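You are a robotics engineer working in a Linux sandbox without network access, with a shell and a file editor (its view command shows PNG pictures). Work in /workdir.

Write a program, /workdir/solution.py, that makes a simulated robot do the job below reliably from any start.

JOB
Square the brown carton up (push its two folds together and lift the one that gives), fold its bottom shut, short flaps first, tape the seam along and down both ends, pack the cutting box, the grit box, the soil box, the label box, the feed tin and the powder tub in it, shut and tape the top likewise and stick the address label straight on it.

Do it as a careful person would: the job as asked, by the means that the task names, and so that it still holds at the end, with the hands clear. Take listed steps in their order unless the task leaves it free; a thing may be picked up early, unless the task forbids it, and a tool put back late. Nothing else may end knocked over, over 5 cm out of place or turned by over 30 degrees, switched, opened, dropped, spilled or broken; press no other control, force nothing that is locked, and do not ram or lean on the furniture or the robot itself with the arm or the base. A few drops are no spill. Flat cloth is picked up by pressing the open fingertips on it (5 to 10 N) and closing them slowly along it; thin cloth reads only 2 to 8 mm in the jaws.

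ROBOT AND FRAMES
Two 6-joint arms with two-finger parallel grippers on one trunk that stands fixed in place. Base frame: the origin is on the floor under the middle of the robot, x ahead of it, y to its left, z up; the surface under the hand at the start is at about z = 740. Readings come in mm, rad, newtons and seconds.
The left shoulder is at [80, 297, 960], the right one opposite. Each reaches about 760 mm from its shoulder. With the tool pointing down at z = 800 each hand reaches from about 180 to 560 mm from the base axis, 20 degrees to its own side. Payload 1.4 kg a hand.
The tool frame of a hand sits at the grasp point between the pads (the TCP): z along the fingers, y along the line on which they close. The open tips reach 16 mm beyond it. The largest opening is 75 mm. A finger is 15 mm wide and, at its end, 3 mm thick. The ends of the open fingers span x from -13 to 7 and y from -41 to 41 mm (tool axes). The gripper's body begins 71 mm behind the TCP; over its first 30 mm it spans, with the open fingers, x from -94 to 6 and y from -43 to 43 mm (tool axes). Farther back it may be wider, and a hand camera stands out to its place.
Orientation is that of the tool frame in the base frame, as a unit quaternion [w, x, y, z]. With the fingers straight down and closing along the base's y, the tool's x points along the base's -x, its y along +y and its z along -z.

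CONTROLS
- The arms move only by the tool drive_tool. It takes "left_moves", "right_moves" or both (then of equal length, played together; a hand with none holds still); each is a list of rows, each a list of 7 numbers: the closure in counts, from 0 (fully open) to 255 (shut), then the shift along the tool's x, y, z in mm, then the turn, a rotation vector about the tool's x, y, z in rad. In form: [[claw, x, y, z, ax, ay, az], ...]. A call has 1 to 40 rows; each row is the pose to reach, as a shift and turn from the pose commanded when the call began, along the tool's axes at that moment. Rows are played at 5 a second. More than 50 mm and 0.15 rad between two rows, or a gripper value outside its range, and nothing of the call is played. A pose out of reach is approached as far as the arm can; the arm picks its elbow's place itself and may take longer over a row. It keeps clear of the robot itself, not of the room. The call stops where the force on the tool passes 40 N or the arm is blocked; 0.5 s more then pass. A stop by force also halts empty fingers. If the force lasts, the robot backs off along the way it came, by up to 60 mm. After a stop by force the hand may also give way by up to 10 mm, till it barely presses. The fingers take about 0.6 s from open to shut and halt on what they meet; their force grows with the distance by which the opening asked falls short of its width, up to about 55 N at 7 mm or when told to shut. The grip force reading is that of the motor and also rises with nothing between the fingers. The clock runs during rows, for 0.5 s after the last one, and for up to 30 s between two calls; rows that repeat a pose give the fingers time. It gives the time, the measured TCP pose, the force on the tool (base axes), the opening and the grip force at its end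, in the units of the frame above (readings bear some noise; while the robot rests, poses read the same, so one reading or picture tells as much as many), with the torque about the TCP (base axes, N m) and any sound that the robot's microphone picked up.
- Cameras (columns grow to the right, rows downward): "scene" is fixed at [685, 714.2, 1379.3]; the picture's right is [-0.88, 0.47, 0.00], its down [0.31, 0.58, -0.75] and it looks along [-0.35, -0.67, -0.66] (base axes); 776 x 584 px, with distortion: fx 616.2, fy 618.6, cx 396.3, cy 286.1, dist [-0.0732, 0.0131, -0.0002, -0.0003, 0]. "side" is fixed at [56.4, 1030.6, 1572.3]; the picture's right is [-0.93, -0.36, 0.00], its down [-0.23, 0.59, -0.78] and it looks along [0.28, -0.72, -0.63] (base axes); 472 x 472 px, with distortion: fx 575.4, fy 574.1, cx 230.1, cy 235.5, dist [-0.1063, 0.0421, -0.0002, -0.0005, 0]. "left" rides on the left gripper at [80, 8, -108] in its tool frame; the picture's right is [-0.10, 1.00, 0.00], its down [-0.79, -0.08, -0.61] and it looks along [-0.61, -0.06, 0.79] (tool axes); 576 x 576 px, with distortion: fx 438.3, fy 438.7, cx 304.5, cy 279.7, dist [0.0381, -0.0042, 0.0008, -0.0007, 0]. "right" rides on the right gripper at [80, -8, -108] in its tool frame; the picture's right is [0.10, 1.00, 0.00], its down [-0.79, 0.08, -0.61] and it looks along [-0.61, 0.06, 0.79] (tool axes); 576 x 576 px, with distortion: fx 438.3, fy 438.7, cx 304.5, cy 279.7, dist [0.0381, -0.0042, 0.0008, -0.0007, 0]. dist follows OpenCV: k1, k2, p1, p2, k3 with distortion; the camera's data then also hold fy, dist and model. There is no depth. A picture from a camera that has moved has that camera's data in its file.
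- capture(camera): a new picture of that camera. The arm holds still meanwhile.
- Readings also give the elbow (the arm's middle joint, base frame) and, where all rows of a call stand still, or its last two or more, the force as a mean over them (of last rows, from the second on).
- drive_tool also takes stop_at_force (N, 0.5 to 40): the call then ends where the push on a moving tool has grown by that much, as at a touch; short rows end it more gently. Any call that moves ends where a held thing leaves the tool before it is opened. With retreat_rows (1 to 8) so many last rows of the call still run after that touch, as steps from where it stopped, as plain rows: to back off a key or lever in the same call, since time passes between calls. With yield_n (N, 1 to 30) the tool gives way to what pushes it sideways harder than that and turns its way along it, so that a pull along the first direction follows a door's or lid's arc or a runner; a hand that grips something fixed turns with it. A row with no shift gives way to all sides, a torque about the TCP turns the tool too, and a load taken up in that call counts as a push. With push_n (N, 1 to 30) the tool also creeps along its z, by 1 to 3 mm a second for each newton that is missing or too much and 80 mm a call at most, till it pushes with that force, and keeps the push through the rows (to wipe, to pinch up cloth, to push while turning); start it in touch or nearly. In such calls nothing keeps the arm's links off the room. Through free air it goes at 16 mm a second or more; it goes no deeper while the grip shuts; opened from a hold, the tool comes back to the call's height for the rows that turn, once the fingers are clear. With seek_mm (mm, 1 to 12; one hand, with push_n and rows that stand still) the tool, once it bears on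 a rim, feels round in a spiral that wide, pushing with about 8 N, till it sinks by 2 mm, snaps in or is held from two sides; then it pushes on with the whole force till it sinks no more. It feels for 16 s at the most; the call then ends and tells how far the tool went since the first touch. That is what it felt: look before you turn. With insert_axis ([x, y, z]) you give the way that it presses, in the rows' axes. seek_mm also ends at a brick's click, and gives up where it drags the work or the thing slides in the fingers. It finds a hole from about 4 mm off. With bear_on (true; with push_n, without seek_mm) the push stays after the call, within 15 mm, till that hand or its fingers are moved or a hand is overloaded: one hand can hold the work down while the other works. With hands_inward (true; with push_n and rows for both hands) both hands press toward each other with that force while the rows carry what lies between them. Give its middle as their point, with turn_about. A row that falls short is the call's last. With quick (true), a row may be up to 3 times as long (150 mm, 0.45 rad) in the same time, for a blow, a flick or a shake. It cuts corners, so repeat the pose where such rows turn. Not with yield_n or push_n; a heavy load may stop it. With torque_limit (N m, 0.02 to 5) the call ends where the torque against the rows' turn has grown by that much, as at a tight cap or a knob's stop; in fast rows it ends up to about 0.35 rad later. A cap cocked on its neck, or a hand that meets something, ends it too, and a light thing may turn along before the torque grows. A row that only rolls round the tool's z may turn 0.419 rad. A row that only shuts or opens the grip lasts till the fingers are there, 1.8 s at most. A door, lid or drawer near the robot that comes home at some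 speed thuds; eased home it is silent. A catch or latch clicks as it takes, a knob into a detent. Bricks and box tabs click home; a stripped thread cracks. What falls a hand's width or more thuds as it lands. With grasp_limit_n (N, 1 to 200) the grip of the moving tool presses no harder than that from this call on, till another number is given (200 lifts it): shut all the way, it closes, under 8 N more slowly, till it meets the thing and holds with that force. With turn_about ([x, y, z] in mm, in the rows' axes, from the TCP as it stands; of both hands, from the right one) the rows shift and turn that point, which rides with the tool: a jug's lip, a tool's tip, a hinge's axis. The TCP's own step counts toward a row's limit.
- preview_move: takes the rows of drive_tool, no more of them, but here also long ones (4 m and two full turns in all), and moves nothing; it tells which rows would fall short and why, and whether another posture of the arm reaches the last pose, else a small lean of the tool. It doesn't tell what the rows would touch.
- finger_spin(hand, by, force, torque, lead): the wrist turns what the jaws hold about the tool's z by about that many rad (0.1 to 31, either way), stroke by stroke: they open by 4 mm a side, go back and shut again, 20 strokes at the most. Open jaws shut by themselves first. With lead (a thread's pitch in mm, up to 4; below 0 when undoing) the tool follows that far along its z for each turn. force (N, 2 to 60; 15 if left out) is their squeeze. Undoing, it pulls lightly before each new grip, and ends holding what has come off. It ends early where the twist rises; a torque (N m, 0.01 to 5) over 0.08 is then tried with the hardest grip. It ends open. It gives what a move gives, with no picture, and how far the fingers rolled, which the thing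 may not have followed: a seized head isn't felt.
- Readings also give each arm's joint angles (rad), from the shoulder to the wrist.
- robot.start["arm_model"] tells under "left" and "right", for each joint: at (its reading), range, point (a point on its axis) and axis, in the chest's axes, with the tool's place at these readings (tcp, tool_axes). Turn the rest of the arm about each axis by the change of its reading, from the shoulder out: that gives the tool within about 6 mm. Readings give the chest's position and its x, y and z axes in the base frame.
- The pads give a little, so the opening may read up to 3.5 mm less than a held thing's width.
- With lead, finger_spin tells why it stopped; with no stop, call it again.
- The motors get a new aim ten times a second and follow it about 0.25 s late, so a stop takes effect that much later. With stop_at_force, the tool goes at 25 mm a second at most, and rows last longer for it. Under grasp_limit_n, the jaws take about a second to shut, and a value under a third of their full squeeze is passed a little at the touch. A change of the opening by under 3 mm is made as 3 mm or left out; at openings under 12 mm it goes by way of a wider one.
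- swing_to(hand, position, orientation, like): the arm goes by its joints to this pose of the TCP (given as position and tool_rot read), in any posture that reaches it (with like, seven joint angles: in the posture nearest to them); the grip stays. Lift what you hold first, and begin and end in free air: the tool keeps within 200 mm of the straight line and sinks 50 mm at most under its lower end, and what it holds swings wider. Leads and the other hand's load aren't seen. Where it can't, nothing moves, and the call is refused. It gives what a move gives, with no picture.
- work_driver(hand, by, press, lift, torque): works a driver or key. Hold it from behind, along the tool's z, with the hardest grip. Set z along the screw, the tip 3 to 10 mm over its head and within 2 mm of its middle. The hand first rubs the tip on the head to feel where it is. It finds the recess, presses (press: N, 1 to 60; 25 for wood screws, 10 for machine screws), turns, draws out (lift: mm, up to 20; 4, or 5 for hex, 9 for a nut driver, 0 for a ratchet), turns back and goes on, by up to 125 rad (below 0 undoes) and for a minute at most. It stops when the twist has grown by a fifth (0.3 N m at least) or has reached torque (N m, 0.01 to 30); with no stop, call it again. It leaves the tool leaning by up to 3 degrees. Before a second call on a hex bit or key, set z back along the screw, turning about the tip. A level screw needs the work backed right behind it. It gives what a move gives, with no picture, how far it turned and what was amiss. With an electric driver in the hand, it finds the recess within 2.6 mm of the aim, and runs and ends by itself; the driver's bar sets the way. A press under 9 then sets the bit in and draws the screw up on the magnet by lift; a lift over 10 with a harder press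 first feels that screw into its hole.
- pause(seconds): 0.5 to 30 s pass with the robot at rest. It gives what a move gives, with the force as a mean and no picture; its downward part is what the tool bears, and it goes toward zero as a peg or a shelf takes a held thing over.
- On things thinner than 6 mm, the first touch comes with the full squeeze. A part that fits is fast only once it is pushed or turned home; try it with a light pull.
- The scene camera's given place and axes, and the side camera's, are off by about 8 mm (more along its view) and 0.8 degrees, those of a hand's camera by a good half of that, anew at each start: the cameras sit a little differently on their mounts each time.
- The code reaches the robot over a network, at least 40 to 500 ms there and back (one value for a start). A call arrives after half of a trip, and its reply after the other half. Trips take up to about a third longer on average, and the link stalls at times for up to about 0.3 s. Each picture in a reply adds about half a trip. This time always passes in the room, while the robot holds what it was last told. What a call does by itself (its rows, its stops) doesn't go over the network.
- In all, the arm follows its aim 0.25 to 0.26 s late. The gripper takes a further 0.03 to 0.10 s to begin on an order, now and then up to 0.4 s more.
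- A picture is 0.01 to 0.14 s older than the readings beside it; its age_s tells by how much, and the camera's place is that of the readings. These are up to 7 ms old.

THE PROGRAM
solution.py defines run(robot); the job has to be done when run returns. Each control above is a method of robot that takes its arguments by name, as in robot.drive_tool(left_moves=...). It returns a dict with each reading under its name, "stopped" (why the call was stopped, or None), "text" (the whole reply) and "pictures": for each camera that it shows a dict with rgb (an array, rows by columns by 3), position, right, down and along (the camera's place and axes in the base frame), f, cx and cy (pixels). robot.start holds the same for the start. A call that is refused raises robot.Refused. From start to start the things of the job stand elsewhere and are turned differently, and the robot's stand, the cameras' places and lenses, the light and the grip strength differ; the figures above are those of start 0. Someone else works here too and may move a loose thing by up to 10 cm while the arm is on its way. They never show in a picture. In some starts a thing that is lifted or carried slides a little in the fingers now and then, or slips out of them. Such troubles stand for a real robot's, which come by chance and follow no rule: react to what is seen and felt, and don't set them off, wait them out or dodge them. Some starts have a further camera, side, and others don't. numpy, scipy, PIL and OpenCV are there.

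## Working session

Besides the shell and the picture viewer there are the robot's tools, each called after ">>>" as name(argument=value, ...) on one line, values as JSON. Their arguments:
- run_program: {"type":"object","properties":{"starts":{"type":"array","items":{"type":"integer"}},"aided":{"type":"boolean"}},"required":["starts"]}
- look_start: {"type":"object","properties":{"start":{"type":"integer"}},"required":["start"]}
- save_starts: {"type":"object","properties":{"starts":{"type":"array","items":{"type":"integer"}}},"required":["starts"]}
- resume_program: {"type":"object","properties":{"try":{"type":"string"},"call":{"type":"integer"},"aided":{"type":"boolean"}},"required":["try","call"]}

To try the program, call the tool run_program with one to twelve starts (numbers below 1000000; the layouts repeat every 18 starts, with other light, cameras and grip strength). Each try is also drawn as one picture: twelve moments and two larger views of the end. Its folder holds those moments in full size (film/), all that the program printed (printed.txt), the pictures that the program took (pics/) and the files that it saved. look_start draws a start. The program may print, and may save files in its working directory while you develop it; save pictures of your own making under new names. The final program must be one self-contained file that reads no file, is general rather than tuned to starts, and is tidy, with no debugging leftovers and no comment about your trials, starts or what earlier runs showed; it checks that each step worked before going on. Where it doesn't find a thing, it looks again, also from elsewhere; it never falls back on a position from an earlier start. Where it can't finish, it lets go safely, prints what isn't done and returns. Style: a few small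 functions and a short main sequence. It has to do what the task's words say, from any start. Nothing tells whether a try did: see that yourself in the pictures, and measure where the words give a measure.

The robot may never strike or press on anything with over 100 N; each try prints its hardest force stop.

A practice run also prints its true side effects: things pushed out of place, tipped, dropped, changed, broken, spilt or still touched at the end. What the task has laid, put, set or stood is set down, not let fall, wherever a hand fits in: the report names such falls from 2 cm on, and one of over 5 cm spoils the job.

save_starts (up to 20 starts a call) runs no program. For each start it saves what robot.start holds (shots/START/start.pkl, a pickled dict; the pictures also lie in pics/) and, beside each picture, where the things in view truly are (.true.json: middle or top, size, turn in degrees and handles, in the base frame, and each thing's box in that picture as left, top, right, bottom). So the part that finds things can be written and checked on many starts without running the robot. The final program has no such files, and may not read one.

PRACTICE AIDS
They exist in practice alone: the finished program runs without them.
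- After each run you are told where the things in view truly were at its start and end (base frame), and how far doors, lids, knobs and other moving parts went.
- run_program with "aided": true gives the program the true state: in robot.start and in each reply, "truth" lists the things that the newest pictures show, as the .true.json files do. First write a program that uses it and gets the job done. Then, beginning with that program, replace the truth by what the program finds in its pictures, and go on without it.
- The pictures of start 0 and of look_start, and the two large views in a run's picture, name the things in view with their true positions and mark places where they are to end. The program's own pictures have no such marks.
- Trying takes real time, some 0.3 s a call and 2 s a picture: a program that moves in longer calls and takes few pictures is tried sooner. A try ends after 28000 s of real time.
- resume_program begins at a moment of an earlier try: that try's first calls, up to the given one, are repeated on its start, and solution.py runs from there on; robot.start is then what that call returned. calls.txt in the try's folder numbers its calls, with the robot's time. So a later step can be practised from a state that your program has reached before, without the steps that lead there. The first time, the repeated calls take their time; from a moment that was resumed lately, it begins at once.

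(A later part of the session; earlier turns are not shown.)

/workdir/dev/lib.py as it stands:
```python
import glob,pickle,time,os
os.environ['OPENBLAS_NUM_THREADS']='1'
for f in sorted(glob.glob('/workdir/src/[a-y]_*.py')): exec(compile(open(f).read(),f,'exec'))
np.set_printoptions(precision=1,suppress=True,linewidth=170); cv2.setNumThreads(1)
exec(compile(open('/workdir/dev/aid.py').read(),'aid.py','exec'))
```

```bash
cd /workdir; wc -l src/*.py dev/lib.py dev/aid.py; cat src/a_geo.py src/b_arm.py
```

```text
   223 src/a_geo.py
   282 src/b_arm.py
    37 src/c_model.py
   210 src/d_calib.py
   229 src/e_see.py
   238 src/f_square.py
   130 src/g_turn.py
   123 src/h_shut.py
   121 src/i_tape.py
   213 src/j_pack.py
   129 src/k_label.py
    18 src/l_job.py
     5 dev/lib.py
   145 dev/aid.py
  2103 total
"""Makes up a flat carton, packs it, tapes it and labels it. Lengths are mm, forces N, frames 4x4 matrices."""
import functools
import heapq
import itertools
import re
from types import SimpleNamespace as Record

import cv2
import numpy as np
from scipy import ndimage, sparse, spatial
from scipy.spatial.transform import Rotation

A = np.array
X, Y, Z = EYE = np.eye(3)
TABLE = 740.


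class Failed(Exception):
    """A step that did not work and cannot be made good."""


class Slipped(Failed):
    """What a hand carried has left it."""


# ---------------------------------------------------------------- geometry

def norm(v):
    return np.linalg.norm(v, axis=-1)


def unit(v):
    return np.asarray(v, float) / (norm(v)[..., None] + 1e-12)


def sin(degrees):
    return np.sin(np.radians(degrees))


def cos(degrees):
    return np.cos(np.radians(degrees))


def skew(v):
    return np.cross(EYE, np.asarray(v, float)[..., None, :])


def rot(vector):
    angle, K = norm(vector)[..., None, None], skew(unit(vector))
    return EYE + np.sin(angle) * K + (1 - np.cos(angle)) * K @ K


def rotvec(R):
    return Rotation.from_matrix(R.reshape(-1, 3, 3)).as_rotvec().reshape(R.shape[:-1])


def turn(axis, degrees):
    return rot(np.radians(degrees)[..., None] * axis)


def angle(a, b):
    """Degrees between two directions."""
    return np.degrees(np.arccos(np.clip((unit(a) * unit(b)).sum(-1), -1, 1)))


def apart(R, S):
    """Degrees between two orientations."""
    return np.degrees(np.arccos(np.clip(((R * S).sum((-1, -2)) - 1) / 2, -1, 1)))


def heading(v):
    return np.degrees(np.arctan2(v[..., 1], v[..., 0]))


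def axes(z, x):
    """The orientation with this z axis whose x axis is nearest to x."""
    y = unit(np.cross(z, x))
    return np.stack(np.broadcast_arrays(np.cross(y, unit(z)), y, unit(z)), -1)


def pose(p=(0, 0, 0), R=EYE):
    T = np.zeros(np.broadcast_shapes(np.shape(p)[:-1], R.shape[:-2]) + (4, 4))
    T[..., :3, :3], T[..., :3, 3], T[..., 3, 3] = R, p, 1
    return T


def pos(T):
    return T[..., :3, 3]


def ori(T):
    return T[..., :3, :3]


inv = np.linalg.inv


def times(R, v):
    return (R @ np.asarray(v, float)[..., None])[..., 0]


def apply(T, points):
    return times(ori(T), points) + pos(T)


def moved(T, shift):
    return pose(pos(T) + shift, ori(T))


def placed(point, R, offset):
    """The pose with orientation R whose own point `offset` lies at `point`."""
    return pose(point - times(R, offset), R)


def between(T, U, part, offset=(0, 0, 0)):
    """Poses on the way from T to U on which their point `offset` goes straight."""
    part = np.asarray(part, float)[..., None]
    R = ori(T) @ rot(part * rotvec(ori(T).swapaxes(-1, -2) @ ori(U)))
    return placed((1 - part) * apply(T, offset) + part * apply(U, offset), R, offset)


def box(T, size):
    return Record(T=T, half=A(size, float) / 2)


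def rim(half):
    """Points round a box at half its height, in its own frame."""
    counts = np.ceil(half[:2] / 12).astype(int) + 1
    return A([(x * half[0], y * half[1], 0) for x in np.linspace(-1, 1, counts[0]) for y in np.linspace(-1, 1, counts[1]) if 1 in (abs(x), abs(y))])


# ---------------------------------------------------------------- the arms' build

HANDS = ('left', 'right')
SIDE = {'left': 1, 'right': -1}
DOWN = axes(-Z, -X)
FORWARD = axes(X, -Z)
TIP, BEYOND = A([-1., 0, 16]), A([0, 0, 60.])
FINGER = ((14.5, -8, 3), (0, -17, 6), (-20, -30, 9), (-35, -48, 15), (-52, -75, 24))    # z, least x, thickness
JOINTS = ((Z, (60, 0, 960)), (Y, (20, 0, 0)), (Y, (0, 0, 264)), (Y, (245, 0, 60)), (Z, (74, 0, 0)), (X, (0, 0, 0)))
LOW = A([-2.5, -1.536, .3, -1.536, -1.536, -2.059])
HIGH = A([2.5, 2.059, 3.054, 1.536, 1.536, 2.059])
STIFFNESS = A([80, 80, 80, 10, 10, 10.])                  # of the motors, N m / rad
FLEX = np.radians([.05, .05, .03, .35, 1.4, .6])          # behind the motors, rad / N m
GIVE = FLEX / 2                                           # the same under a load on the tool
FRICTION = np.radians([.27, .57, .55, .45, .48, .39])     # how far a joint trails its command
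MASSES = ((1, (0, 0, 132), 1.4), (2, (122, 0, 55), 1.), (3, (40, 0, 20), .45), (4, (0, 0, 0), .4), (5, (70, 0, 0), .7))


def links(hand, q):
    """The frames of the six links and of the tool."""
    T, frames = pose(300 * SIDE[hand] * Y), []
    for (axis, offset), a in zip(JOINTS, np.moveaxis(q - [0, 0, np.pi / 2, 0, 0, 0], -1, 0)):
        T = T @ pose(offset, rot(a[..., None] * axis))
        frames.append(T)
    return frames + [T @ pose((166.3, 0, -44), FORWARD)]


def joints(hand, T):
    """The joint angles for a tool pose, and their least margin to a limit (below 0: out of reach)."""
    x, y, z = np.moveaxis(apply(T, (-44, 0, -166.3)) - (60, 300 * SIDE[hand], 960), -1, 0)
    swivel = np.arctan2(y, x)
    R = rot(-swivel[..., None] * Z) @ ori(T) @ FORWARD.T
    pitch = np.arctan2(-R[..., 2, 0], R[..., 0, 0])
    out, up, fore = np.hypot(x, y) - 20 - 74 * np.cos(pitch), z + 74 * np.sin(pitch), np.hypot(245, 60)
    bend = np.arccos(np.clip((out ** 2 + up ** 2 - 264 ** 2 - fore ** 2) / (2 * 264 * fore), -1, 1))
    shoulder = np.arctan2(out, up) - np.arctan2(fore * np.sin(bend), 264 + fore * np.cos(bend))
    elbow = bend + np.arctan2(60, 245)
    q = np.stack([swivel, shoulder, elbow, (pitch - shoulder - elbow + 1.5 * np.pi) % (2 * np.pi) - np.pi,
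                  np.arcsin(np.clip(R[..., 1, 0], -1, 1)), np.arctan2(-R[..., 1, 2], R[..., 1, 1])], -1)
    return q, np.minimum(np.minimum(q - LOW, HIGH - q).min(-1), (264 + fore - np.hypot(out, up)) / 100)


def torques(frames, point, force):
    """The joint torques (N m) of a force that acts at a point."""
    return np.stack([(times(ori(T), axis) * np.cross(point - pos(T), force)).sum(-1) / 1000
                     for T, (axis, _) in zip(frames, JOINTS)], -1)


def sag(frames):
    """How far the joints bend under the arm's own weight."""
    return FLEX * sum(torques(frames, apply(frames[k], centre), -9.81 * mass * Z) * (np.arange(6) <= k)
                      for k, centre, mass in MASSES)


def hull(hand, width):
    """Balls that outline an arm, as rows of link, x, y, z and radius."""
    balls = [(1, 0, 0, z, 42) for z in (130, 200, 264)] + [(2, x, 0, 60, 38) for x in (60, 120, 180, 245)]
    balls += [(3, 40, 0, 45, 35), (3, 74, 0, 58, 38), (4, 0, 0, 0, 34), (4, 45, 0, 0, 34),
              (6, 80, 8 * SIDE[hand], -108, 21), (6, 52, 0, -115, 9), (6, 36, 0, -117, 9), (6, 20, 0, -120, 9)]
    balls += [(6, x, y, -80, 10) for x in (-84, -58, -30, -4) for y in (-33, 0, 33)]
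    balls += [(6, x, side * (width / 2 + 22), -66, 9) for x in (-85, -58, -30, -3) for side in (-1, 1)]
    for z, back, thick in FINGER:
        balls += [(6, x, side * (width + thick) / 2, z, thick / 2) for side in (-1, 1)
                  for x in np.linspace(back + thick / 2, 6 - thick / 2, 2 if z > -10 else 3)]
    return A(balls, float)


def ball_centres(hand, q, balls):
    frames = np.stack(links(hand, q), -3)
    return apply(frames[..., balls[:, 0].astype(int), :, :], balls[:, 1:4])


def clearance(points, boxes, table=True):
    """Each point's distance from the table top and the nearest box (below 0: inside)."""
    flat = points.reshape(-1, 3).astype(np.float32)
    least = flat[:, 2] - np.float32(TABLE if table else 0)
    for b in boxes:
        d = np.abs(ori(b.T).T.astype(np.float32) @ (flat - pos(b.T).astype(np.float32)).T) - b.half[:, None].astype(np.float32)
        least = np.minimum(least, np.sqrt((np.maximum(d, 0) ** 2).sum(0)) + np.minimum(d.max(0), 0))
    return least.reshape(points.shape[:-1])


def spread_orientations():
    k = np.arange(260)
    z = times(turn(Z, 137.508 * k), np.stack([np.sqrt(1 - (k / 130 - .996) ** 2), 0 * k, k / 130 - .996], -1))
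    z = z[(z[:, 2] < .2) & (z[:, 0] > -.45)]
    return (axes(z, X + Z + .01 * Y)[:, None] @ turn(Z, np.arange(0, 360, 18))).reshape(-1, 3, 3)


ORIENTATIONS = spread_orientations()
PLATFORM = box(pose((0, 0, 890)), (300, 860, 60))
COLUMNS = [box(pose((60, y, 950)), (90, 90, 70)) for y in (-300, 300)]

# ---------------------------------------------------------------- moving the arms

class Arm:
    """One arm: where it truly is, where it is meant to be, and the command that puts it there."""

    def __init__(self, hand, error):
        self.hand, self.side = hand, SIDE[hand]
        self.error = error              # joint zeros, place of the foot, seat of the camera
        self.width, self.force = 75., np.zeros(3)
        self.point = TIP                # where the force acts, in the tool's frame
        self.load, self.least = [], 0   # balls round what is held, and the least opening that holds it
        self.weight, self.centre = 0., TIP
        self.sense, self.trim = np.zeros(6), np.zeros(6)

    def take(self, reply):
        w, x, y, z = reply[self.hand + '_tool_rot']
        self.read = pose(reply[self.hand + '_position'], Rotation.from_quat([x, y, z, w]).as_matrix())
        self.opening, self.felt = reply[self.hand + '_width'], A(reply[self.hand + '_ft_force'])

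    @property
    def bent(self):
        q = joints(self.hand, self.read)[0]
        frames = links(self.hand, q)
        return q + sag(frames) - GIVE * self.torque(frames, self.force, self.point)

    def torque(self, frames, force, point):
        return torques(frames, apply(frames[-1], point), force) + torques(frames, apply(frames[-1], self.centre), self.weight * Z)

    @property
    def T(self):
        return moved(links(self.hand, self.bent + self.error[:6])[-1], self.error[6:9])

    def angles(self, T, force=np.zeros(3), point=None):
        """The readings that belong to a true pose, the lead that makes a force there, and the margin to the limits."""
        T = moved(T, -self.error[6:9])
        q, margin = joints(self.hand, T)
        frames = links(self.hand, q)
        torque = self.torque(frames, force, self.point if point is None else point)
        q = q - self.error[:6] - sag(frames) + GIVE * torque
        lead = torque / STIFFNESS
        return q, lead, np.minimum(np.minimum(q + lead - LOW, HIGH - q - lead).min(-1), np.maximum(margin, 0) * 3 + margin)

    def balls(self, width=None):
        return np.vstack([hull(self.hand, self.width if width is None else width)] + [(6, *b) for b in self.load])

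    def forget(self):
        """After a stop the robot takes the measured pose for its command."""
        self.raw, self.aim = self.read, self.T
        self.force, self.sense, self.trim = np.zeros(3), np.zeros(6), np.zeros(6)

    def commands(self, path, forces):
        """Joint commands along a path that make up for the joints' errors, friction and softness."""
        q, lead, _ = self.angles(path, forces)
        last, rows = self.angles(self.aim, self.force)[0], []
        for now, push in zip(q, lead):
            step, last = now - last, now
            self.trim = self.trim * np.exp(-np.abs(step) / np.where(step * self.trim < 0, .003, .1))
            self.sense = np.clip(self.sense + step / .003, -1, 1)
            rows.append(now + push + FRICTION * self.sense + self.trim)
        return np.clip(rows, LOW + .01, HIGH - .01)


class Rig:
    """The robot, moved by true poses and by the forces that the hands are to exert."""

    def __init__(self, robot):
        self.robot, self.error = robot, np.zeros(42)
        self.errors = {name: self.error[slot] for name, slot in SLOTS.items()}
        self.fixed = [name for name in robot.start['pictures'] if name not in HANDS]
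        self.arms = [Arm(hand, self.errors[hand]) for hand in HANDS]
        self.left, self.right = self.arms
        self.take(robot.start)
        for arm in self.arms:
            self.zero(arm)

    def take(self, reply):
        self.clock = reply.get('clock', getattr(self, 'clock', 0))
        for arm in self.arms:
            if arm.hand + '_position' in reply:
                arm.take(reply)

    def call(self, name, **arguments):
        reply = getattr(self.robot, name)(**arguments)
        self.take(reply)
        return reply

    def other(self, arm):
        return self.right if arm is self.left else self.left

    def shoot(self, name):
        return Shot(self, name, self.call('capture', camera=name)['pictures'][name])

    def wait(self, seconds):
        self.call('pause', seconds=float(np.clip(seconds, .5, 30)))

    def zero(self, arm):
        """Makes the robot's command known by setting it to the pose that is read."""
        T = arm.read
        x, y, z, w = Rotation.from_matrix(ori(T)).as_quat()
        try:
            self.call('swing_to', hand=arm.hand, position=pos(T).tolist(), orientation=[w, x, y, z])
            arm.unsure = False
        except self.robot.Refused:
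            arm.unsure = True
        arm.forget()
        arm.raw = T

    def send(self, commands, widths=None, **options):
        """Plays joint commands {arm: rows}, with more rows where the steps are long. Tells why it stopped, if it did."""
        poses = {arm: np.concatenate([[arm.raw], links(arm.hand, q)[-1]]) for arm, q in commands.items()}
        steps = np.max([np.maximum(norm(np.diff(pos(T), axis=0)) / 46, apart(ori(T[1:]), ori(T[:-1])) / 8)
                        for T in poses.values()], axis=0)
        index, part = A([(i, (k + 1) / n) for i, n in enumerate(np.floor(steps).astype(int) + 1) for k in range(n)]).T
        for first in range(0, len(index), 40):
            i, moves, ends = index[first:first + 40].astype(int), {}, {}
            for arm, T in poses.items():
                rows = between(T[i], T[i + 1], part[first:first + 40])
                ends[arm], rows = rows[-1], inv(arm.raw) @ rows
                width = widths[arm][i] if widths else np.full(len(i), arm.width)
                moves[arm.hand + '_moves'] = np.c_[np.clip(255 * (1 - width / 75), 0, 255), pos(rows), rotvec(ori(rows))].tolist()
            reply = self.call('drive_tool', **moves, **options)
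            for arm in poses:
                arm.raw = ends[arm]
                if arm.load and (arm.opening < arm.least or 'left the tool' in reply['text']):
                    self.after_stop({**reply, 'text': ''}, commands, widths, i) if reply['stopped'] else self.zero(arm)
                    arm.load, arm.weight = [], 0
                    raise Slipped(f'something slipped out of the {arm.hand} hand')
            if reply['stopped']:
                return self.after_stop(reply, commands, widths, i)
            if 'out of reach' in reply['text']:
                for arm in poses:
                    self.zero(arm)
                return 'out of reach'

    def after_stop(self, reply, commands, widths, index):
        """A stop slackens both arms: renews the push of one that stood still, and goes on if nothing was amiss."""
        for arm in self.arms:
            arm.raw = arm.read
        row = re.search(r'stopped in row (\d+)', reply['text'])
        rest = slice(index[int(row[1]) - 1 if row else -1], None)
        still = {arm: arm.commands(A([arm.aim] * 2), arm.force) for arm in self.arms if arm not in commands and arm.force.any()}
        harmless = 'left the tool' in reply['text']
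        if not harmless:
            for arm in commands:
                arm.forget()
        if still:
            self.send(still)
        if harmless:
            return self.send({arm: q[rest] for arm, q in commands.items()}, widths and {arm: w[rest] for arm, w in widths.items()})
        return reply['stopped']

    def move(self, paths, forces=None, speed=150, rest=0, widths=None, **options):
        """Moves arms together along {arm: poses}; the {arm: forces} that they exert and their widths change from pose to pose."""
        keys, states = {}, {}
        for arm, path in zip(paths, np.broadcast_arrays(*[np.reshape(path, (-1, 4, 4)) for path in paths.values()])):
            keys[arm] = np.concatenate([[arm.aim], path])
            states[arm] = np.tile(np.r_[arm.force, arm.width], (len(keys[arm]), 1))
            states[arm][1:, :3], states[arm][1:, 3] = (forces or {}).get(arm, arm.force), (widths or {}).get(arm, arm.width)
        spans = np.max([np.max([norm(np.diff(apply(T, arm.point), axis=0)) / speed,
                                apart(ori(T[1:]), ori(T[:-1])) / min(38, 12 + speed / 5),
                                norm(np.diff(states[arm], axis=0) / (12, 12, 12, 25))], axis=0) for arm, T in keys.items()], axis=0)
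        clock = np.r_[0, np.cumsum(spans + 1e-6)]
        count = int(np.ceil(clock[-1] * 5))
        u = np.interp(np.arange(1, count + rest + 1) / count * clock[-1], clock, np.arange(len(clock)))
        i = np.minimum(u.astype(int), len(spans) - 1)
        commands, openings = {}, {}
        for arm, T in keys.items():
            state = states[arm][i] + (u - i)[:, None] * (states[arm][i + 1] - states[arm][i])
            commands[arm], openings[arm] = arm.commands(between(T[i], T[i + 1], u - i, arm.point), state[:, :3]), state[:, 3]
            arm.aim, arm.force, arm.width = T[-1], state[-1, :3], state[-1, 3]
        return self.send(commands, openings, **options)

    def grip(self, arm, width, **options):
        arm.width = width
        return self.move({arm: arm.aim}, rest=3, **options)

    def settle(self, *arms, within=1., tries=4):
        """Corrects what is left of the position error of hands that touch nothing."""
        for _ in range(tries):
            commands = {}
            for arm in arms:
                if max(norm(apply(arm.T, arm.point) - apply(arm.aim, arm.point)), 2 * apart(ori(arm.T), ori(arm.aim))) > within:
                    now = joints(arm.hand, arm.read)[0]
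                    want, lead, _ = arm.angles(arm.aim, arm.force)
                    short, lag = want - now, joints(arm.hand, arm.raw)[0] - now - lead
                    way = np.sign(short)
                    lag = np.where(np.abs(short) > .0008, way * np.maximum(way * lag, .75 * FRICTION), lag - short)
                    arm.sense = np.clip(lag / FRICTION, -1, 1)
                    arm.trim = np.clip(lag - FRICTION * arm.sense, -.04, .04)
                    commands[arm] = arm.commands(A([arm.aim] * 2), arm.force)
            if not commands or self.send(commands):
                return

    def room(self, arm, q, balls, boxes, partner=None):
        """The free distance round each ball of an arm: to the boxes, and to the other arm at a pose (False: leave it out)."""
        centres = ball_centres(arm.hand, q, balls)
        room = clearance(centres, [PLATFORM, *COLUMNS] + boxes)
        local = apply(inv(links(arm.hand, q)[1])[..., None, :, :], centres)
        own = norm(local - np.clip(local[..., 2:], 0, 264) * Z) - 45
        room = np.where(balls[:, 0] > 3, np.minimum(room, own), room)
        if partner is not False:
            other = self.other(arm)
            theirs = other.balls()
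            theirs = theirs[theirs[:, 4] > 4]
            points = ball_centres(other.hand, joints(other.hand, other.aim if partner is None else partner)[0], theirs)
            bulk = theirs[:, 4] + 8 + 10 * (theirs[:, 0] < 4)
            gaps = [(spatial.distance.cdist(part, points) - bulk).min(-1) for part in np.array_split(centres.reshape(-1, 3), room.size // 4000 + 1)]
            room = np.minimum(room, np.concatenate(gaps).reshape(room.shape) - 10 * (balls[:, 0] < 4))
        return room - balls[:, 4]

    def strain(self, arm, poses, boxes, force=np.zeros(3), width=None, partner=None, point=None):
        """A cost for each pose: near 0 with room to spare, over 20 at a joint's limit or in a collision."""
        point = arm.point if point is None else point
        q, _, margin = arm.angles(poses, force, point)
        cost = (np.maximum(0, .22 - margin) / .09) ** 2 + 50 * (margin < .02)
        balls = arm.balls(width)
        reach = np.where(balls[:, 0] < 6, 200, np.hypot(balls[:, 1] - point[0], balls[:, 3] - point[2]))
        balls, need, fit = balls[reach > 22], np.minimum(20, reach[reach > 22] / 5), margin > 0
        if fit.any():
            room = (self.room(arm, q[fit] + arm.error[:6], balls, boxes, partner) / need).min(-1)
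            cost[fit] += 8 * np.maximum(0, 1 - room) ** 2 + 12 * (room < 0)
        return cost

    def travel(self, arm, goal, boxes, speed=200, rest=0):
        """Takes an arm round the boxes and the other arm to a pose."""
        ends = A([arm.aim, goal])
        lifts = [moved(ends, lift * Z - back * ends[:, :3, 2]) for lift, back in ((0, 60), (70, 0), (140, 0), (130, 80), (240, 0))]
        spots = [pose((x, y * arm.side, z), turn(Y, -50) @ DOWN) for x in (330, 450) for y in (150, 380) for z in (1000, 1150)]
        nodes, margin = joints(arm.hand, np.concatenate([ends, *lifts, spots]))
        nodes = np.vstack([np.clip(nodes[:2], LOW, HIGH), nodes[2:][margin[2:] > .05]])
        balls = arm.balls()
        need = np.minimum(22, self.room(arm, nodes[:2], balls, boxes) - 1)
        origin = ball_centres(arm.hand, nodes[:2], balls)

        def leg(i, j):
            size = np.abs(nodes[i] - nodes[j]).max()
            return np.linspace(nodes[i], nodes[j], int(size / .04) + 2)

        def cost(i, j):
            q = leg(i, j)
            gone = norm(ball_centres(arm.hand, q, balls)[:, None] - origin)
            lack = np.minimum(22, (need + gone / 6).min(1)) - self.room(arm, q, balls, boxes)
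            return ((np.maximum(0, lack.max(-1)) / 7) ** 3).sum()

        queue, done = [(0, True, (0,))], set()
        while True:
            total, checked, route = heapq.heappop(queue)
            if route[-1] in done:
                continue
            if not checked:
                heapq.heappush(queue, (total + cost(*route[-2:]), True, route))
            elif route[-1] == 1:
                break
            else:
                done.add(route[-1])
                for j in set(range(len(nodes))) - done:
                    heapq.heappush(queue, (total + .1 + norm((nodes[j] - nodes[route[-1]]) * [1, 1, 1, .6, .6, .3]), False, route + (j,)))
        path = links(arm.hand, np.vstack([leg(i, j)[1:] for i, j in zip(route, route[1:])]))[-1]
        path[-1] = goal
        stopped = self.move({arm: path}, speed=speed, rest=rest)
        if arm.unsure:
            self.zero(arm)
            stopped = self.move({arm: goal})
        return stopped


def smoothest(orientations, costs, stiffness=1.):
    """Picks one orientation for each stage so that their costs and the turns between them are least."""
    keep = [np.argsort(c)[:500] for c in costs]
    options = [np.broadcast_to(orientations, (len(costs),) + orientations.shape[-3:][-3:])[i][k] for i, k in enumerate(keep)]
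    total, back = costs[0][keep[0]], []
    for before, now, c, k in zip(options, options[1:], costs[1:], keep[1:]):
        turns = 3 - now.reshape(-1, 9) @ before.reshape(-1, 9).T
        ways = total + 15 * stiffness * turns
        back.append(ways.argmin(1))
        total = ways.min(1) + c[k]
    picks = [total.argmin()]
    for b in back[::-1]:
        picks.insert(0, b[picks[0]])
    return A([o[i] for o, i in zip(options, picks)]), max(c[k[i]] for c, k, i in zip(costs, keep, picks))
```

```bash
cd /workdir; cat src/c_model.py src/d_calib.py
```

```text
# ---------------------------------------------------------------- the carton's build

LENGTH, WIDTH, HEIGHT, FLAP, CARD = 240., 170., 101., 86., 3.5


class Carton:
    """x runs along the long walls, z along the tube. The flaps are counted +x, +y, -x, -y, first at the +z end."""

    def __init__(self, T, corner=90., flaps=(0,) * 8):
        self.T, self.corner, self.flaps = T, corner, A(flaps, float)

    def but(self, **changes):
        return Carton(**{**vars(self), **changes})

    def folded(self, angles):
        flaps = self.flaps.copy()
        flaps[list(angles)] = list(angles.values())
        return self.but(flaps=flaps)

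    def wall(self, k):
        """A wall's frame: at its middle, x outward, z along the tube."""
        across = times(turn(Z, self.corner), X)
        middle, out = (WIDTH / 2 * across, Y) if k % 2 else (LENGTH / 2 * X, np.cross(across, Z))
        sign = 1 if k % 4 < 2 else -1
        return self.T @ pose(sign * (middle + CARD / 2 * out), axes(Z, sign * out))

    def flap(self, k):
        """A flap's frame: at the middle of its crease, x outward, z toward its free edge."""
        end = pose(R=turn(X, 180. * (k > 3))) @ pose((0, 0, HEIGHT / 2 - (0 if k % 2 else 4)))
        return self.wall(k) @ end @ pose(R=turn(Y, -(self.flaps[..., k])))

    def panels(self):
        spans = (WIDTH, LENGTH) * 4
        walls = [box(self.wall(k), (CARD, spans[k], HEIGHT - (0 if k % 2 else 8))) for k in range(4)]
        return walls + [box(self.flap(k) @ pose(FLAP / 2 * Z), (CARD, spans[k] - 6, FLAP)) for k in range(8)]



# ---------------------------------------------------------------- cameras, and what they tell about the arms' errors

def nudge(x):
    return pose(x[..., :3], rot(x[..., 3:6]))


class Shot:
    """A picture, freed of distortion, with the place of its camera."""

    def __init__(self, rig, name, picture):
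        self.name, self.error = name, rig.errors[name]
        self.K = A([[picture['f'], 0, picture['cx']], [0, picture.get('fy', picture['f']), picture['cy']], [0, 0, 1]])
        maps = cv2.initUndistortRectifyMap(self.K, A(picture.get('dist', [0] * 5), float), None, self.K, picture['rgb'].shape[1::-1], cv2.CV_32F)
        self.rgb = cv2.remap(picture['rgb'], *maps, cv2.INTER_CUBIC, borderMode=cv2.BORDER_REPLICATE)
        self.seat = pose(picture['position'], np.column_stack([picture[k] for k in ('right', 'down', 'along')]))
        if name in HANDS:
            arm = getattr(rig, name)
            self.q, self.seat, self.opening = arm.bent, inv(arm.read) @ self.seat, arm.opening
            arm.seat = self.seat
        self.T = self.place(self.error)

    def place(self, error):
        if self.name not in HANDS:
            return self.seat @ nudge(error)
        return moved(links(self.name, self.q + error[..., :6])[-1], error[..., 6:9]) @ nudge(error[..., 9:]) @ self.seat

    def rays(self, pixels):
        return np.c_[pixels, np.ones(len(pixels))] @ inv(self.K).T

    def project(self, points):
        """Pixels of points; those behind the camera come out far beyond the picture."""
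        M = (self.K @ inv(self.T)[:3]).astype(points.dtype)
        local = (points.reshape(-1, 3) @ M[:, :3].T + M[:, 3]).reshape(points.shape)
        return local[..., :2] / np.maximum(local[..., 2:], 1)

    def clear(self):
        """Where the picture is not covered by the camera's own hand."""
        mask = np.full(self.rgb.shape[:2], 255, np.uint8)
        if self.name in HANDS:
            mask[450:] = 0
            for side in (-1, 1):
                finger = A([(x, side * (self.opening / 2 + y), z) for z, back, thick in FINGER for x in (back, 6) for y in (0, thick)])
                cv2.fillConvexPoly(mask, cv2.convexHull(self.project(apply(self.T @ inv(self.seat), finger)).astype(np.int32)), 0)
        return ndimage.minimum_filter(mask, 25)


def find_features(shots):
    sift = cv2.SIFT_create(1500, contrastThreshold=.02)
    for s in shots:
        points, looks = sift.detectAndCompute(cv2.cvtColor(s.rgb, cv2.COLOR_RGB2GRAY), s.clear())
        s.spots, s.looks = s.rays(A([p.pt for p in points]) - .25), np.sqrt(looks / looks.sum(1, keepdims=True))


def cross_rays(origins, ways, groups):
    """For each group of rays the point nearest to them all."""
    across = EYE - unit(ways)[:, :, None] * unit(ways)[:, None]
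    left, right = np.zeros((groups.max() + 1, 3, 3)), np.zeros((groups.max() + 1, 3))
    np.add.at(left, groups, across)
    np.add.at(right, groups, times(across, origins))
    return times(inv(left + 1e-7 * EYE), right)


def look_alikes(s, t):
    gaps = np.sqrt(np.maximum(2 - 2 * s.looks @ t.looks.T, 0))
    best, two = gaps.argmin(1), np.partition(gaps, 1, axis=1)
    mine = np.flatnonzero((gaps.argmin(0)[best] == np.arange(len(best))) & (two[:, 0] < np.minimum(.8 * two[:, 1], .5)))
    return mine, best[mine]


def tracks(shots, matches, tolerance):
    """Features seen in three or more shots, as arrays of shot, feature and ray."""
    firsts, pairs = np.cumsum([0] + [len(s.spots) for s in shots]), []
    for (i, j), (a, b) in matches.items():
        if len(a) < 8:
            continue
        s, t = shots[i], shots[j]
        ways = np.vstack([s.spots[a] @ ori(s.T).T, t.spots[b] @ ori(t.T).T])
        origins, groups = np.repeat([pos(s.T), pos(t.T)], len(a), 0), np.tile(np.arange(len(a)), 2)
        points = cross_rays(origins, ways, groups)
        good = (angle(points[groups] - origins, ways).reshape(2, -1).max(0) < tolerance)
        good &= (points[:, 2] > 600) & (points[:, 0] > 150) & (np.abs(points).max(1) < 1300)
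        a, b = a[good], b[good]
        if tolerance > 1:
            agreed = cv2.findEssentialMat(s.spots[a, :2], t.spots[b, :2], EYE, cv2.RANSAC, .999, .002)[1] if len(a) > 14 else None
            if agreed is None or agreed.sum() < 15:
                continue
            a, b = a[agreed[:, 0] > 0], b[agreed[:, 0] > 0]
        pairs.append(np.c_[firsts[i] + a, firsts[j] + b])
    if not pairs:
        raise Failed('the cameras find nothing to go by')
    pairs = np.vstack(pairs)
    graph = sparse.coo_matrix((np.ones(len(pairs)), pairs.T), shape=(firsts[-1],) * 2)
    group, shot = sparse.csgraph.connected_components(graph, directed=False)[1], np.repeat(np.arange(len(shots)), np.diff(firsts))
    sizes = np.bincount(group)
    good = ((sizes >= 3) & (np.bincount(np.unique(np.c_[group, shot], axis=0)[:, 0]) == sizes))[group]
    return shot[good], np.unique(group[good], return_inverse=True)[1], np.vstack([s.spots for s in shots])[good]


ARM_DOUBT = np.r_[np.radians([1.5, 1.5, 1.5, 3, 3, 3]), [7] * 3, [3.5] * 3, [.007] * 3]
DOUBT = np.r_[ARM_DOUBT, ARM_DOUBT, np.tile([10] * 3 + [.014] * 3, 2)]
SLOTS = {'left': slice(0, 15), 'right': slice(15, 30), 'scene': slice(30, 36), 'side': slice(36, 42)}


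LEVELS = TABLE + A([0, 12, 24, 38, 40, 75])     # the table, the flat carton, the boxes' tops, the label
LEVEL_DOUBT = A([1.5, 3, 1.2, 1.2, 1.2, 1.5])


def levels_of(points):
    """For each feature the known level surface that it lies on, and how sure that is."""
    tilts = A(list(itertools.product(np.arange(-.036, .037, .004), np.arange(-.018, .019, .003), np.arange(-18, 19))))
    heights = np.c_[points[:, :2] - (450, 100), np.ones(len(points))]
    near = np.exp(-((np.arange(700, 860)[:, None] + .5 - LEVELS) / (LEVEL_DOUBT + .8)) ** 2 / 2) / (LEVEL_DOUBT + .8)
    crowd = spatial.KDTree(points).query_ball_point(points, 30, return_length=True)
    level, fits, weights = near.argmax(1), near.max(1), crowd ** -.5

    def bins(tilt):
        return np.clip(points[:, 2] + heights @ tilt - 700, 0, 159).astype(int)
    best = bins(tilts[(A([fits[bins(t)] @ weights for t in tilts]) * np.exp(-norm(tilts / (.09, .04, 45)) ** 2)).argmax()])
    return LEVELS[level[best]], (fits[best] > .15) / LEVEL_DOUBT[level[best]] ** 2 * weights


def adjust(shots, errors, seen, scales, level=False):
    """Bundle adjustment of the arms' and cameras' errors, with some slack for each shot."""
    shot, spot, rays = seen
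    count, places = len(shots), A([s.T for s in shots])
    points = cross_rays(pos(places)[shot], times(ori(places)[shot], rays), spot)
    stiff = np.r_[DOUBT, np.concatenate([np.repeat([.8, .002] if s.name in HANDS else [.05, 1e-4], 3) for s in shots])] ** -2.
    chain = np.hstack([np.zeros((6 * count, 42)), np.eye(6 * count)])
    heights, sure = levels_of(points) if level else (0, 0)
    for scale in scales:
        slack = []
        for i, s in enumerate(shots):
            due, near = s.place(s.error), s.place(s.error + 1e-4 * np.eye(len(s.error)))
            chain[6 * i:6 * i + 6, SLOTS[s.name]] = np.c_[pos(near) - pos(due), rotvec(ori(near) @ ori(due).T)].T / 1e-4
            slack += [pos(places[i]) - pos(due), rotvec(ori(places[i]) @ ori(due).T)]
        back, arms = ori(places)[shot].swapaxes(1, 2), points[spot] - pos(places)[shot]
        local = times(back, arms)
        depth = np.maximum(local[:, 2:], 20)
        miss = 440 * (rays - local / depth)[:, :2]
        by_point = 440 / depth[..., None] * (back[:, :2] - (local / depth)[:, :2, None] * back[:, 2:])
        by_shot = np.concatenate([-by_point, by_point @ skew(arms)], 2)
        weight = (1 / (1 + (miss ** 2).sum(1) / scale ** 2) / max(.7, scale / 3) ** 2)[:, None, None]
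        shot_side, point_side = by_shot.swapaxes(1, 2) * weight, by_point.swapaxes(1, 2) * weight
        U, u, V, v = np.zeros((count, 6, 6)), np.zeros((count, 6)), np.zeros((len(points), 3, 3)), np.zeros(points.shape)
        for total, index, part in ((U, shot, shot_side @ by_shot), (u, shot, times(shot_side, miss)),
                                   (V, spot, point_side @ by_point), (v, spot, times(point_side, miss))):
            np.add.at(total, index, part)
        V[:, 2, 2] += sure
        v[:, 2] += sure * (heights - points[:, 2])
        V, W = inv(V + 1e-4 * EYE), np.zeros((count, len(points), 6, 3))
        W[shot, spot] = shot_side @ by_point
        WV, W = (M.swapaxes(1, 2).reshape(6 * count, -1) for M in (W @ V, W))
        step = np.linalg.solve(chain.T @ (sparse.block_diag(U).toarray() - WV @ W.T) @ chain + np.diag(stiff),
                               chain.T @ (u.ravel() - WV @ v.ravel()) - stiff * np.concatenate([errors, *slack]))
        errors += step[:42]
        shifts = (chain @ step).reshape(-1, 6)
        points += times(V, v - (W.T @ shifts.ravel()).reshape(-1, 3))
        places = pose(pos(places) + shifts[:, :3], rot(shifts[:, 3:]) @ ori(places))
    for s, T in zip(shots, places):
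        s.T = T
    sound = norm(miss) < 1
    return points[(np.bincount(spot[sound], minlength=len(points)) >= 3) & (V[:, 2, 2] < 2)]


def calibrate(rig, shots):
    find_features(shots)
    matches = {(i, j): look_alikes(shots[i], shots[j]) for i, j in itertools.combinations(range(len(shots)), 2)}
    adjust(shots, rig.error, tracks(shots, matches, 5), (30, 15, 8, 4, 2, 1, 1))
    seen = tracks(shots, matches, .2)
    adjust(shots, rig.error, seen, (4, 2, 1, .7))
    return adjust(shots, rig.error, seen, (4, 2, 1, .7, .7), level=True)


SURVEY = {'left': ((6, 23, 97, 75, -13, -91), (22, 34, 98, 74, -58, -88), (24, -2, 149, 24, -59, -93),
                   (-17, -24, 123, 72, 18, -103), (-56, 16, 105, 31, 1, -69), (-39, 48, 53, 75, 20, 36),
                   (-15, 16, 92, 70, -17, 80), (29, -18, 114, 69, -12, 79), (-23, -21, 156, -3, 28, 92),
                   (-41, 6, 137, 14, 57, 106), (-63, -3, 133, 56, 57, 101), (-52, 31, 103, 64, 53, 66)),
          'right': ((52, -22, 134, 38, -3, 85), (0, -9, 147, 3, 34, 82), (-29, 14, 134, 39, 68, 83),
                    (-22, 26, 86, 73, 1, 79), (33, 14, 118, 65, -50, -74), (64, 3, 134, 14, -46, -72),
                    (59, 15, 122, -5, -25, -106), (47, 43, 78, 65, -62, -56), (41, 28, 68, 66, 15, -91),
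                    (49, 41, 44, 75, -16, -51), (21, 32, 88, 60, 47, 36), (43, 27, 78, 64, -20, 86))}


def park(rig, arm, boxes):
    rig.travel(arm, links(arm.hand, np.radians([12 * arm.side, -35, 112, 70, 0, 0]))[-1], boxes, speed=260)


def survey(rig):
    """Pictures of the table from all cameras, with the hands in many postures well above it."""
    unknown, shots = [box(pose((450, 0, 790)), (900, 1600, 140)), box(pose((780, 0, 900)), (400, 1600, 400))], []
    park(rig, rig.left, unknown)
    for arm in (rig.right, rig.left):
        for q in np.radians(SURVEY[arm.hand]):
            rig.travel(arm, links(arm.hand, q)[-1], unknown, speed=260, rest=1)
            shots.append(rig.shoot(arm.hand))
        park(rig, arm, unknown)
    return shots + [rig.shoot(name) for name in rig.fixed]


def look(rig, arm, target, distance, boxes, bearing):
    """A picture of the target from a hand's camera, taken as nearly as may be along the bearing."""
    ways = A(list(itertools.product(range(-120, 121, 15), range(35, 86, 10), range(0, 360, 15))), float)
    ways = ways[np.abs(ways[:, 0] - bearing) <= 75]
    R = turn(Z, ways[:, 0]) @ turn(Y, ways[:, 1]) @ axes(X, -Y) @ turn(Z, ways[:, 2])
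    poses = pose(target - distance * R[:, :, 2], R @ turn(X, -14.)) @ inv(arm.seat)
    cost = 3 * rig.strain(arm, poses, boxes, point=3 * BEYOND) + norm((ways[:, :2] - (bearing, 55)) / (25, 15)) ** 2
    rig.travel(arm, poses[(cost + apart(ori(poses), ori(arm.aim)) / 90).argmin()], boxes, speed=260, rest=1)
    return rig.shoot(arm.hand)
```

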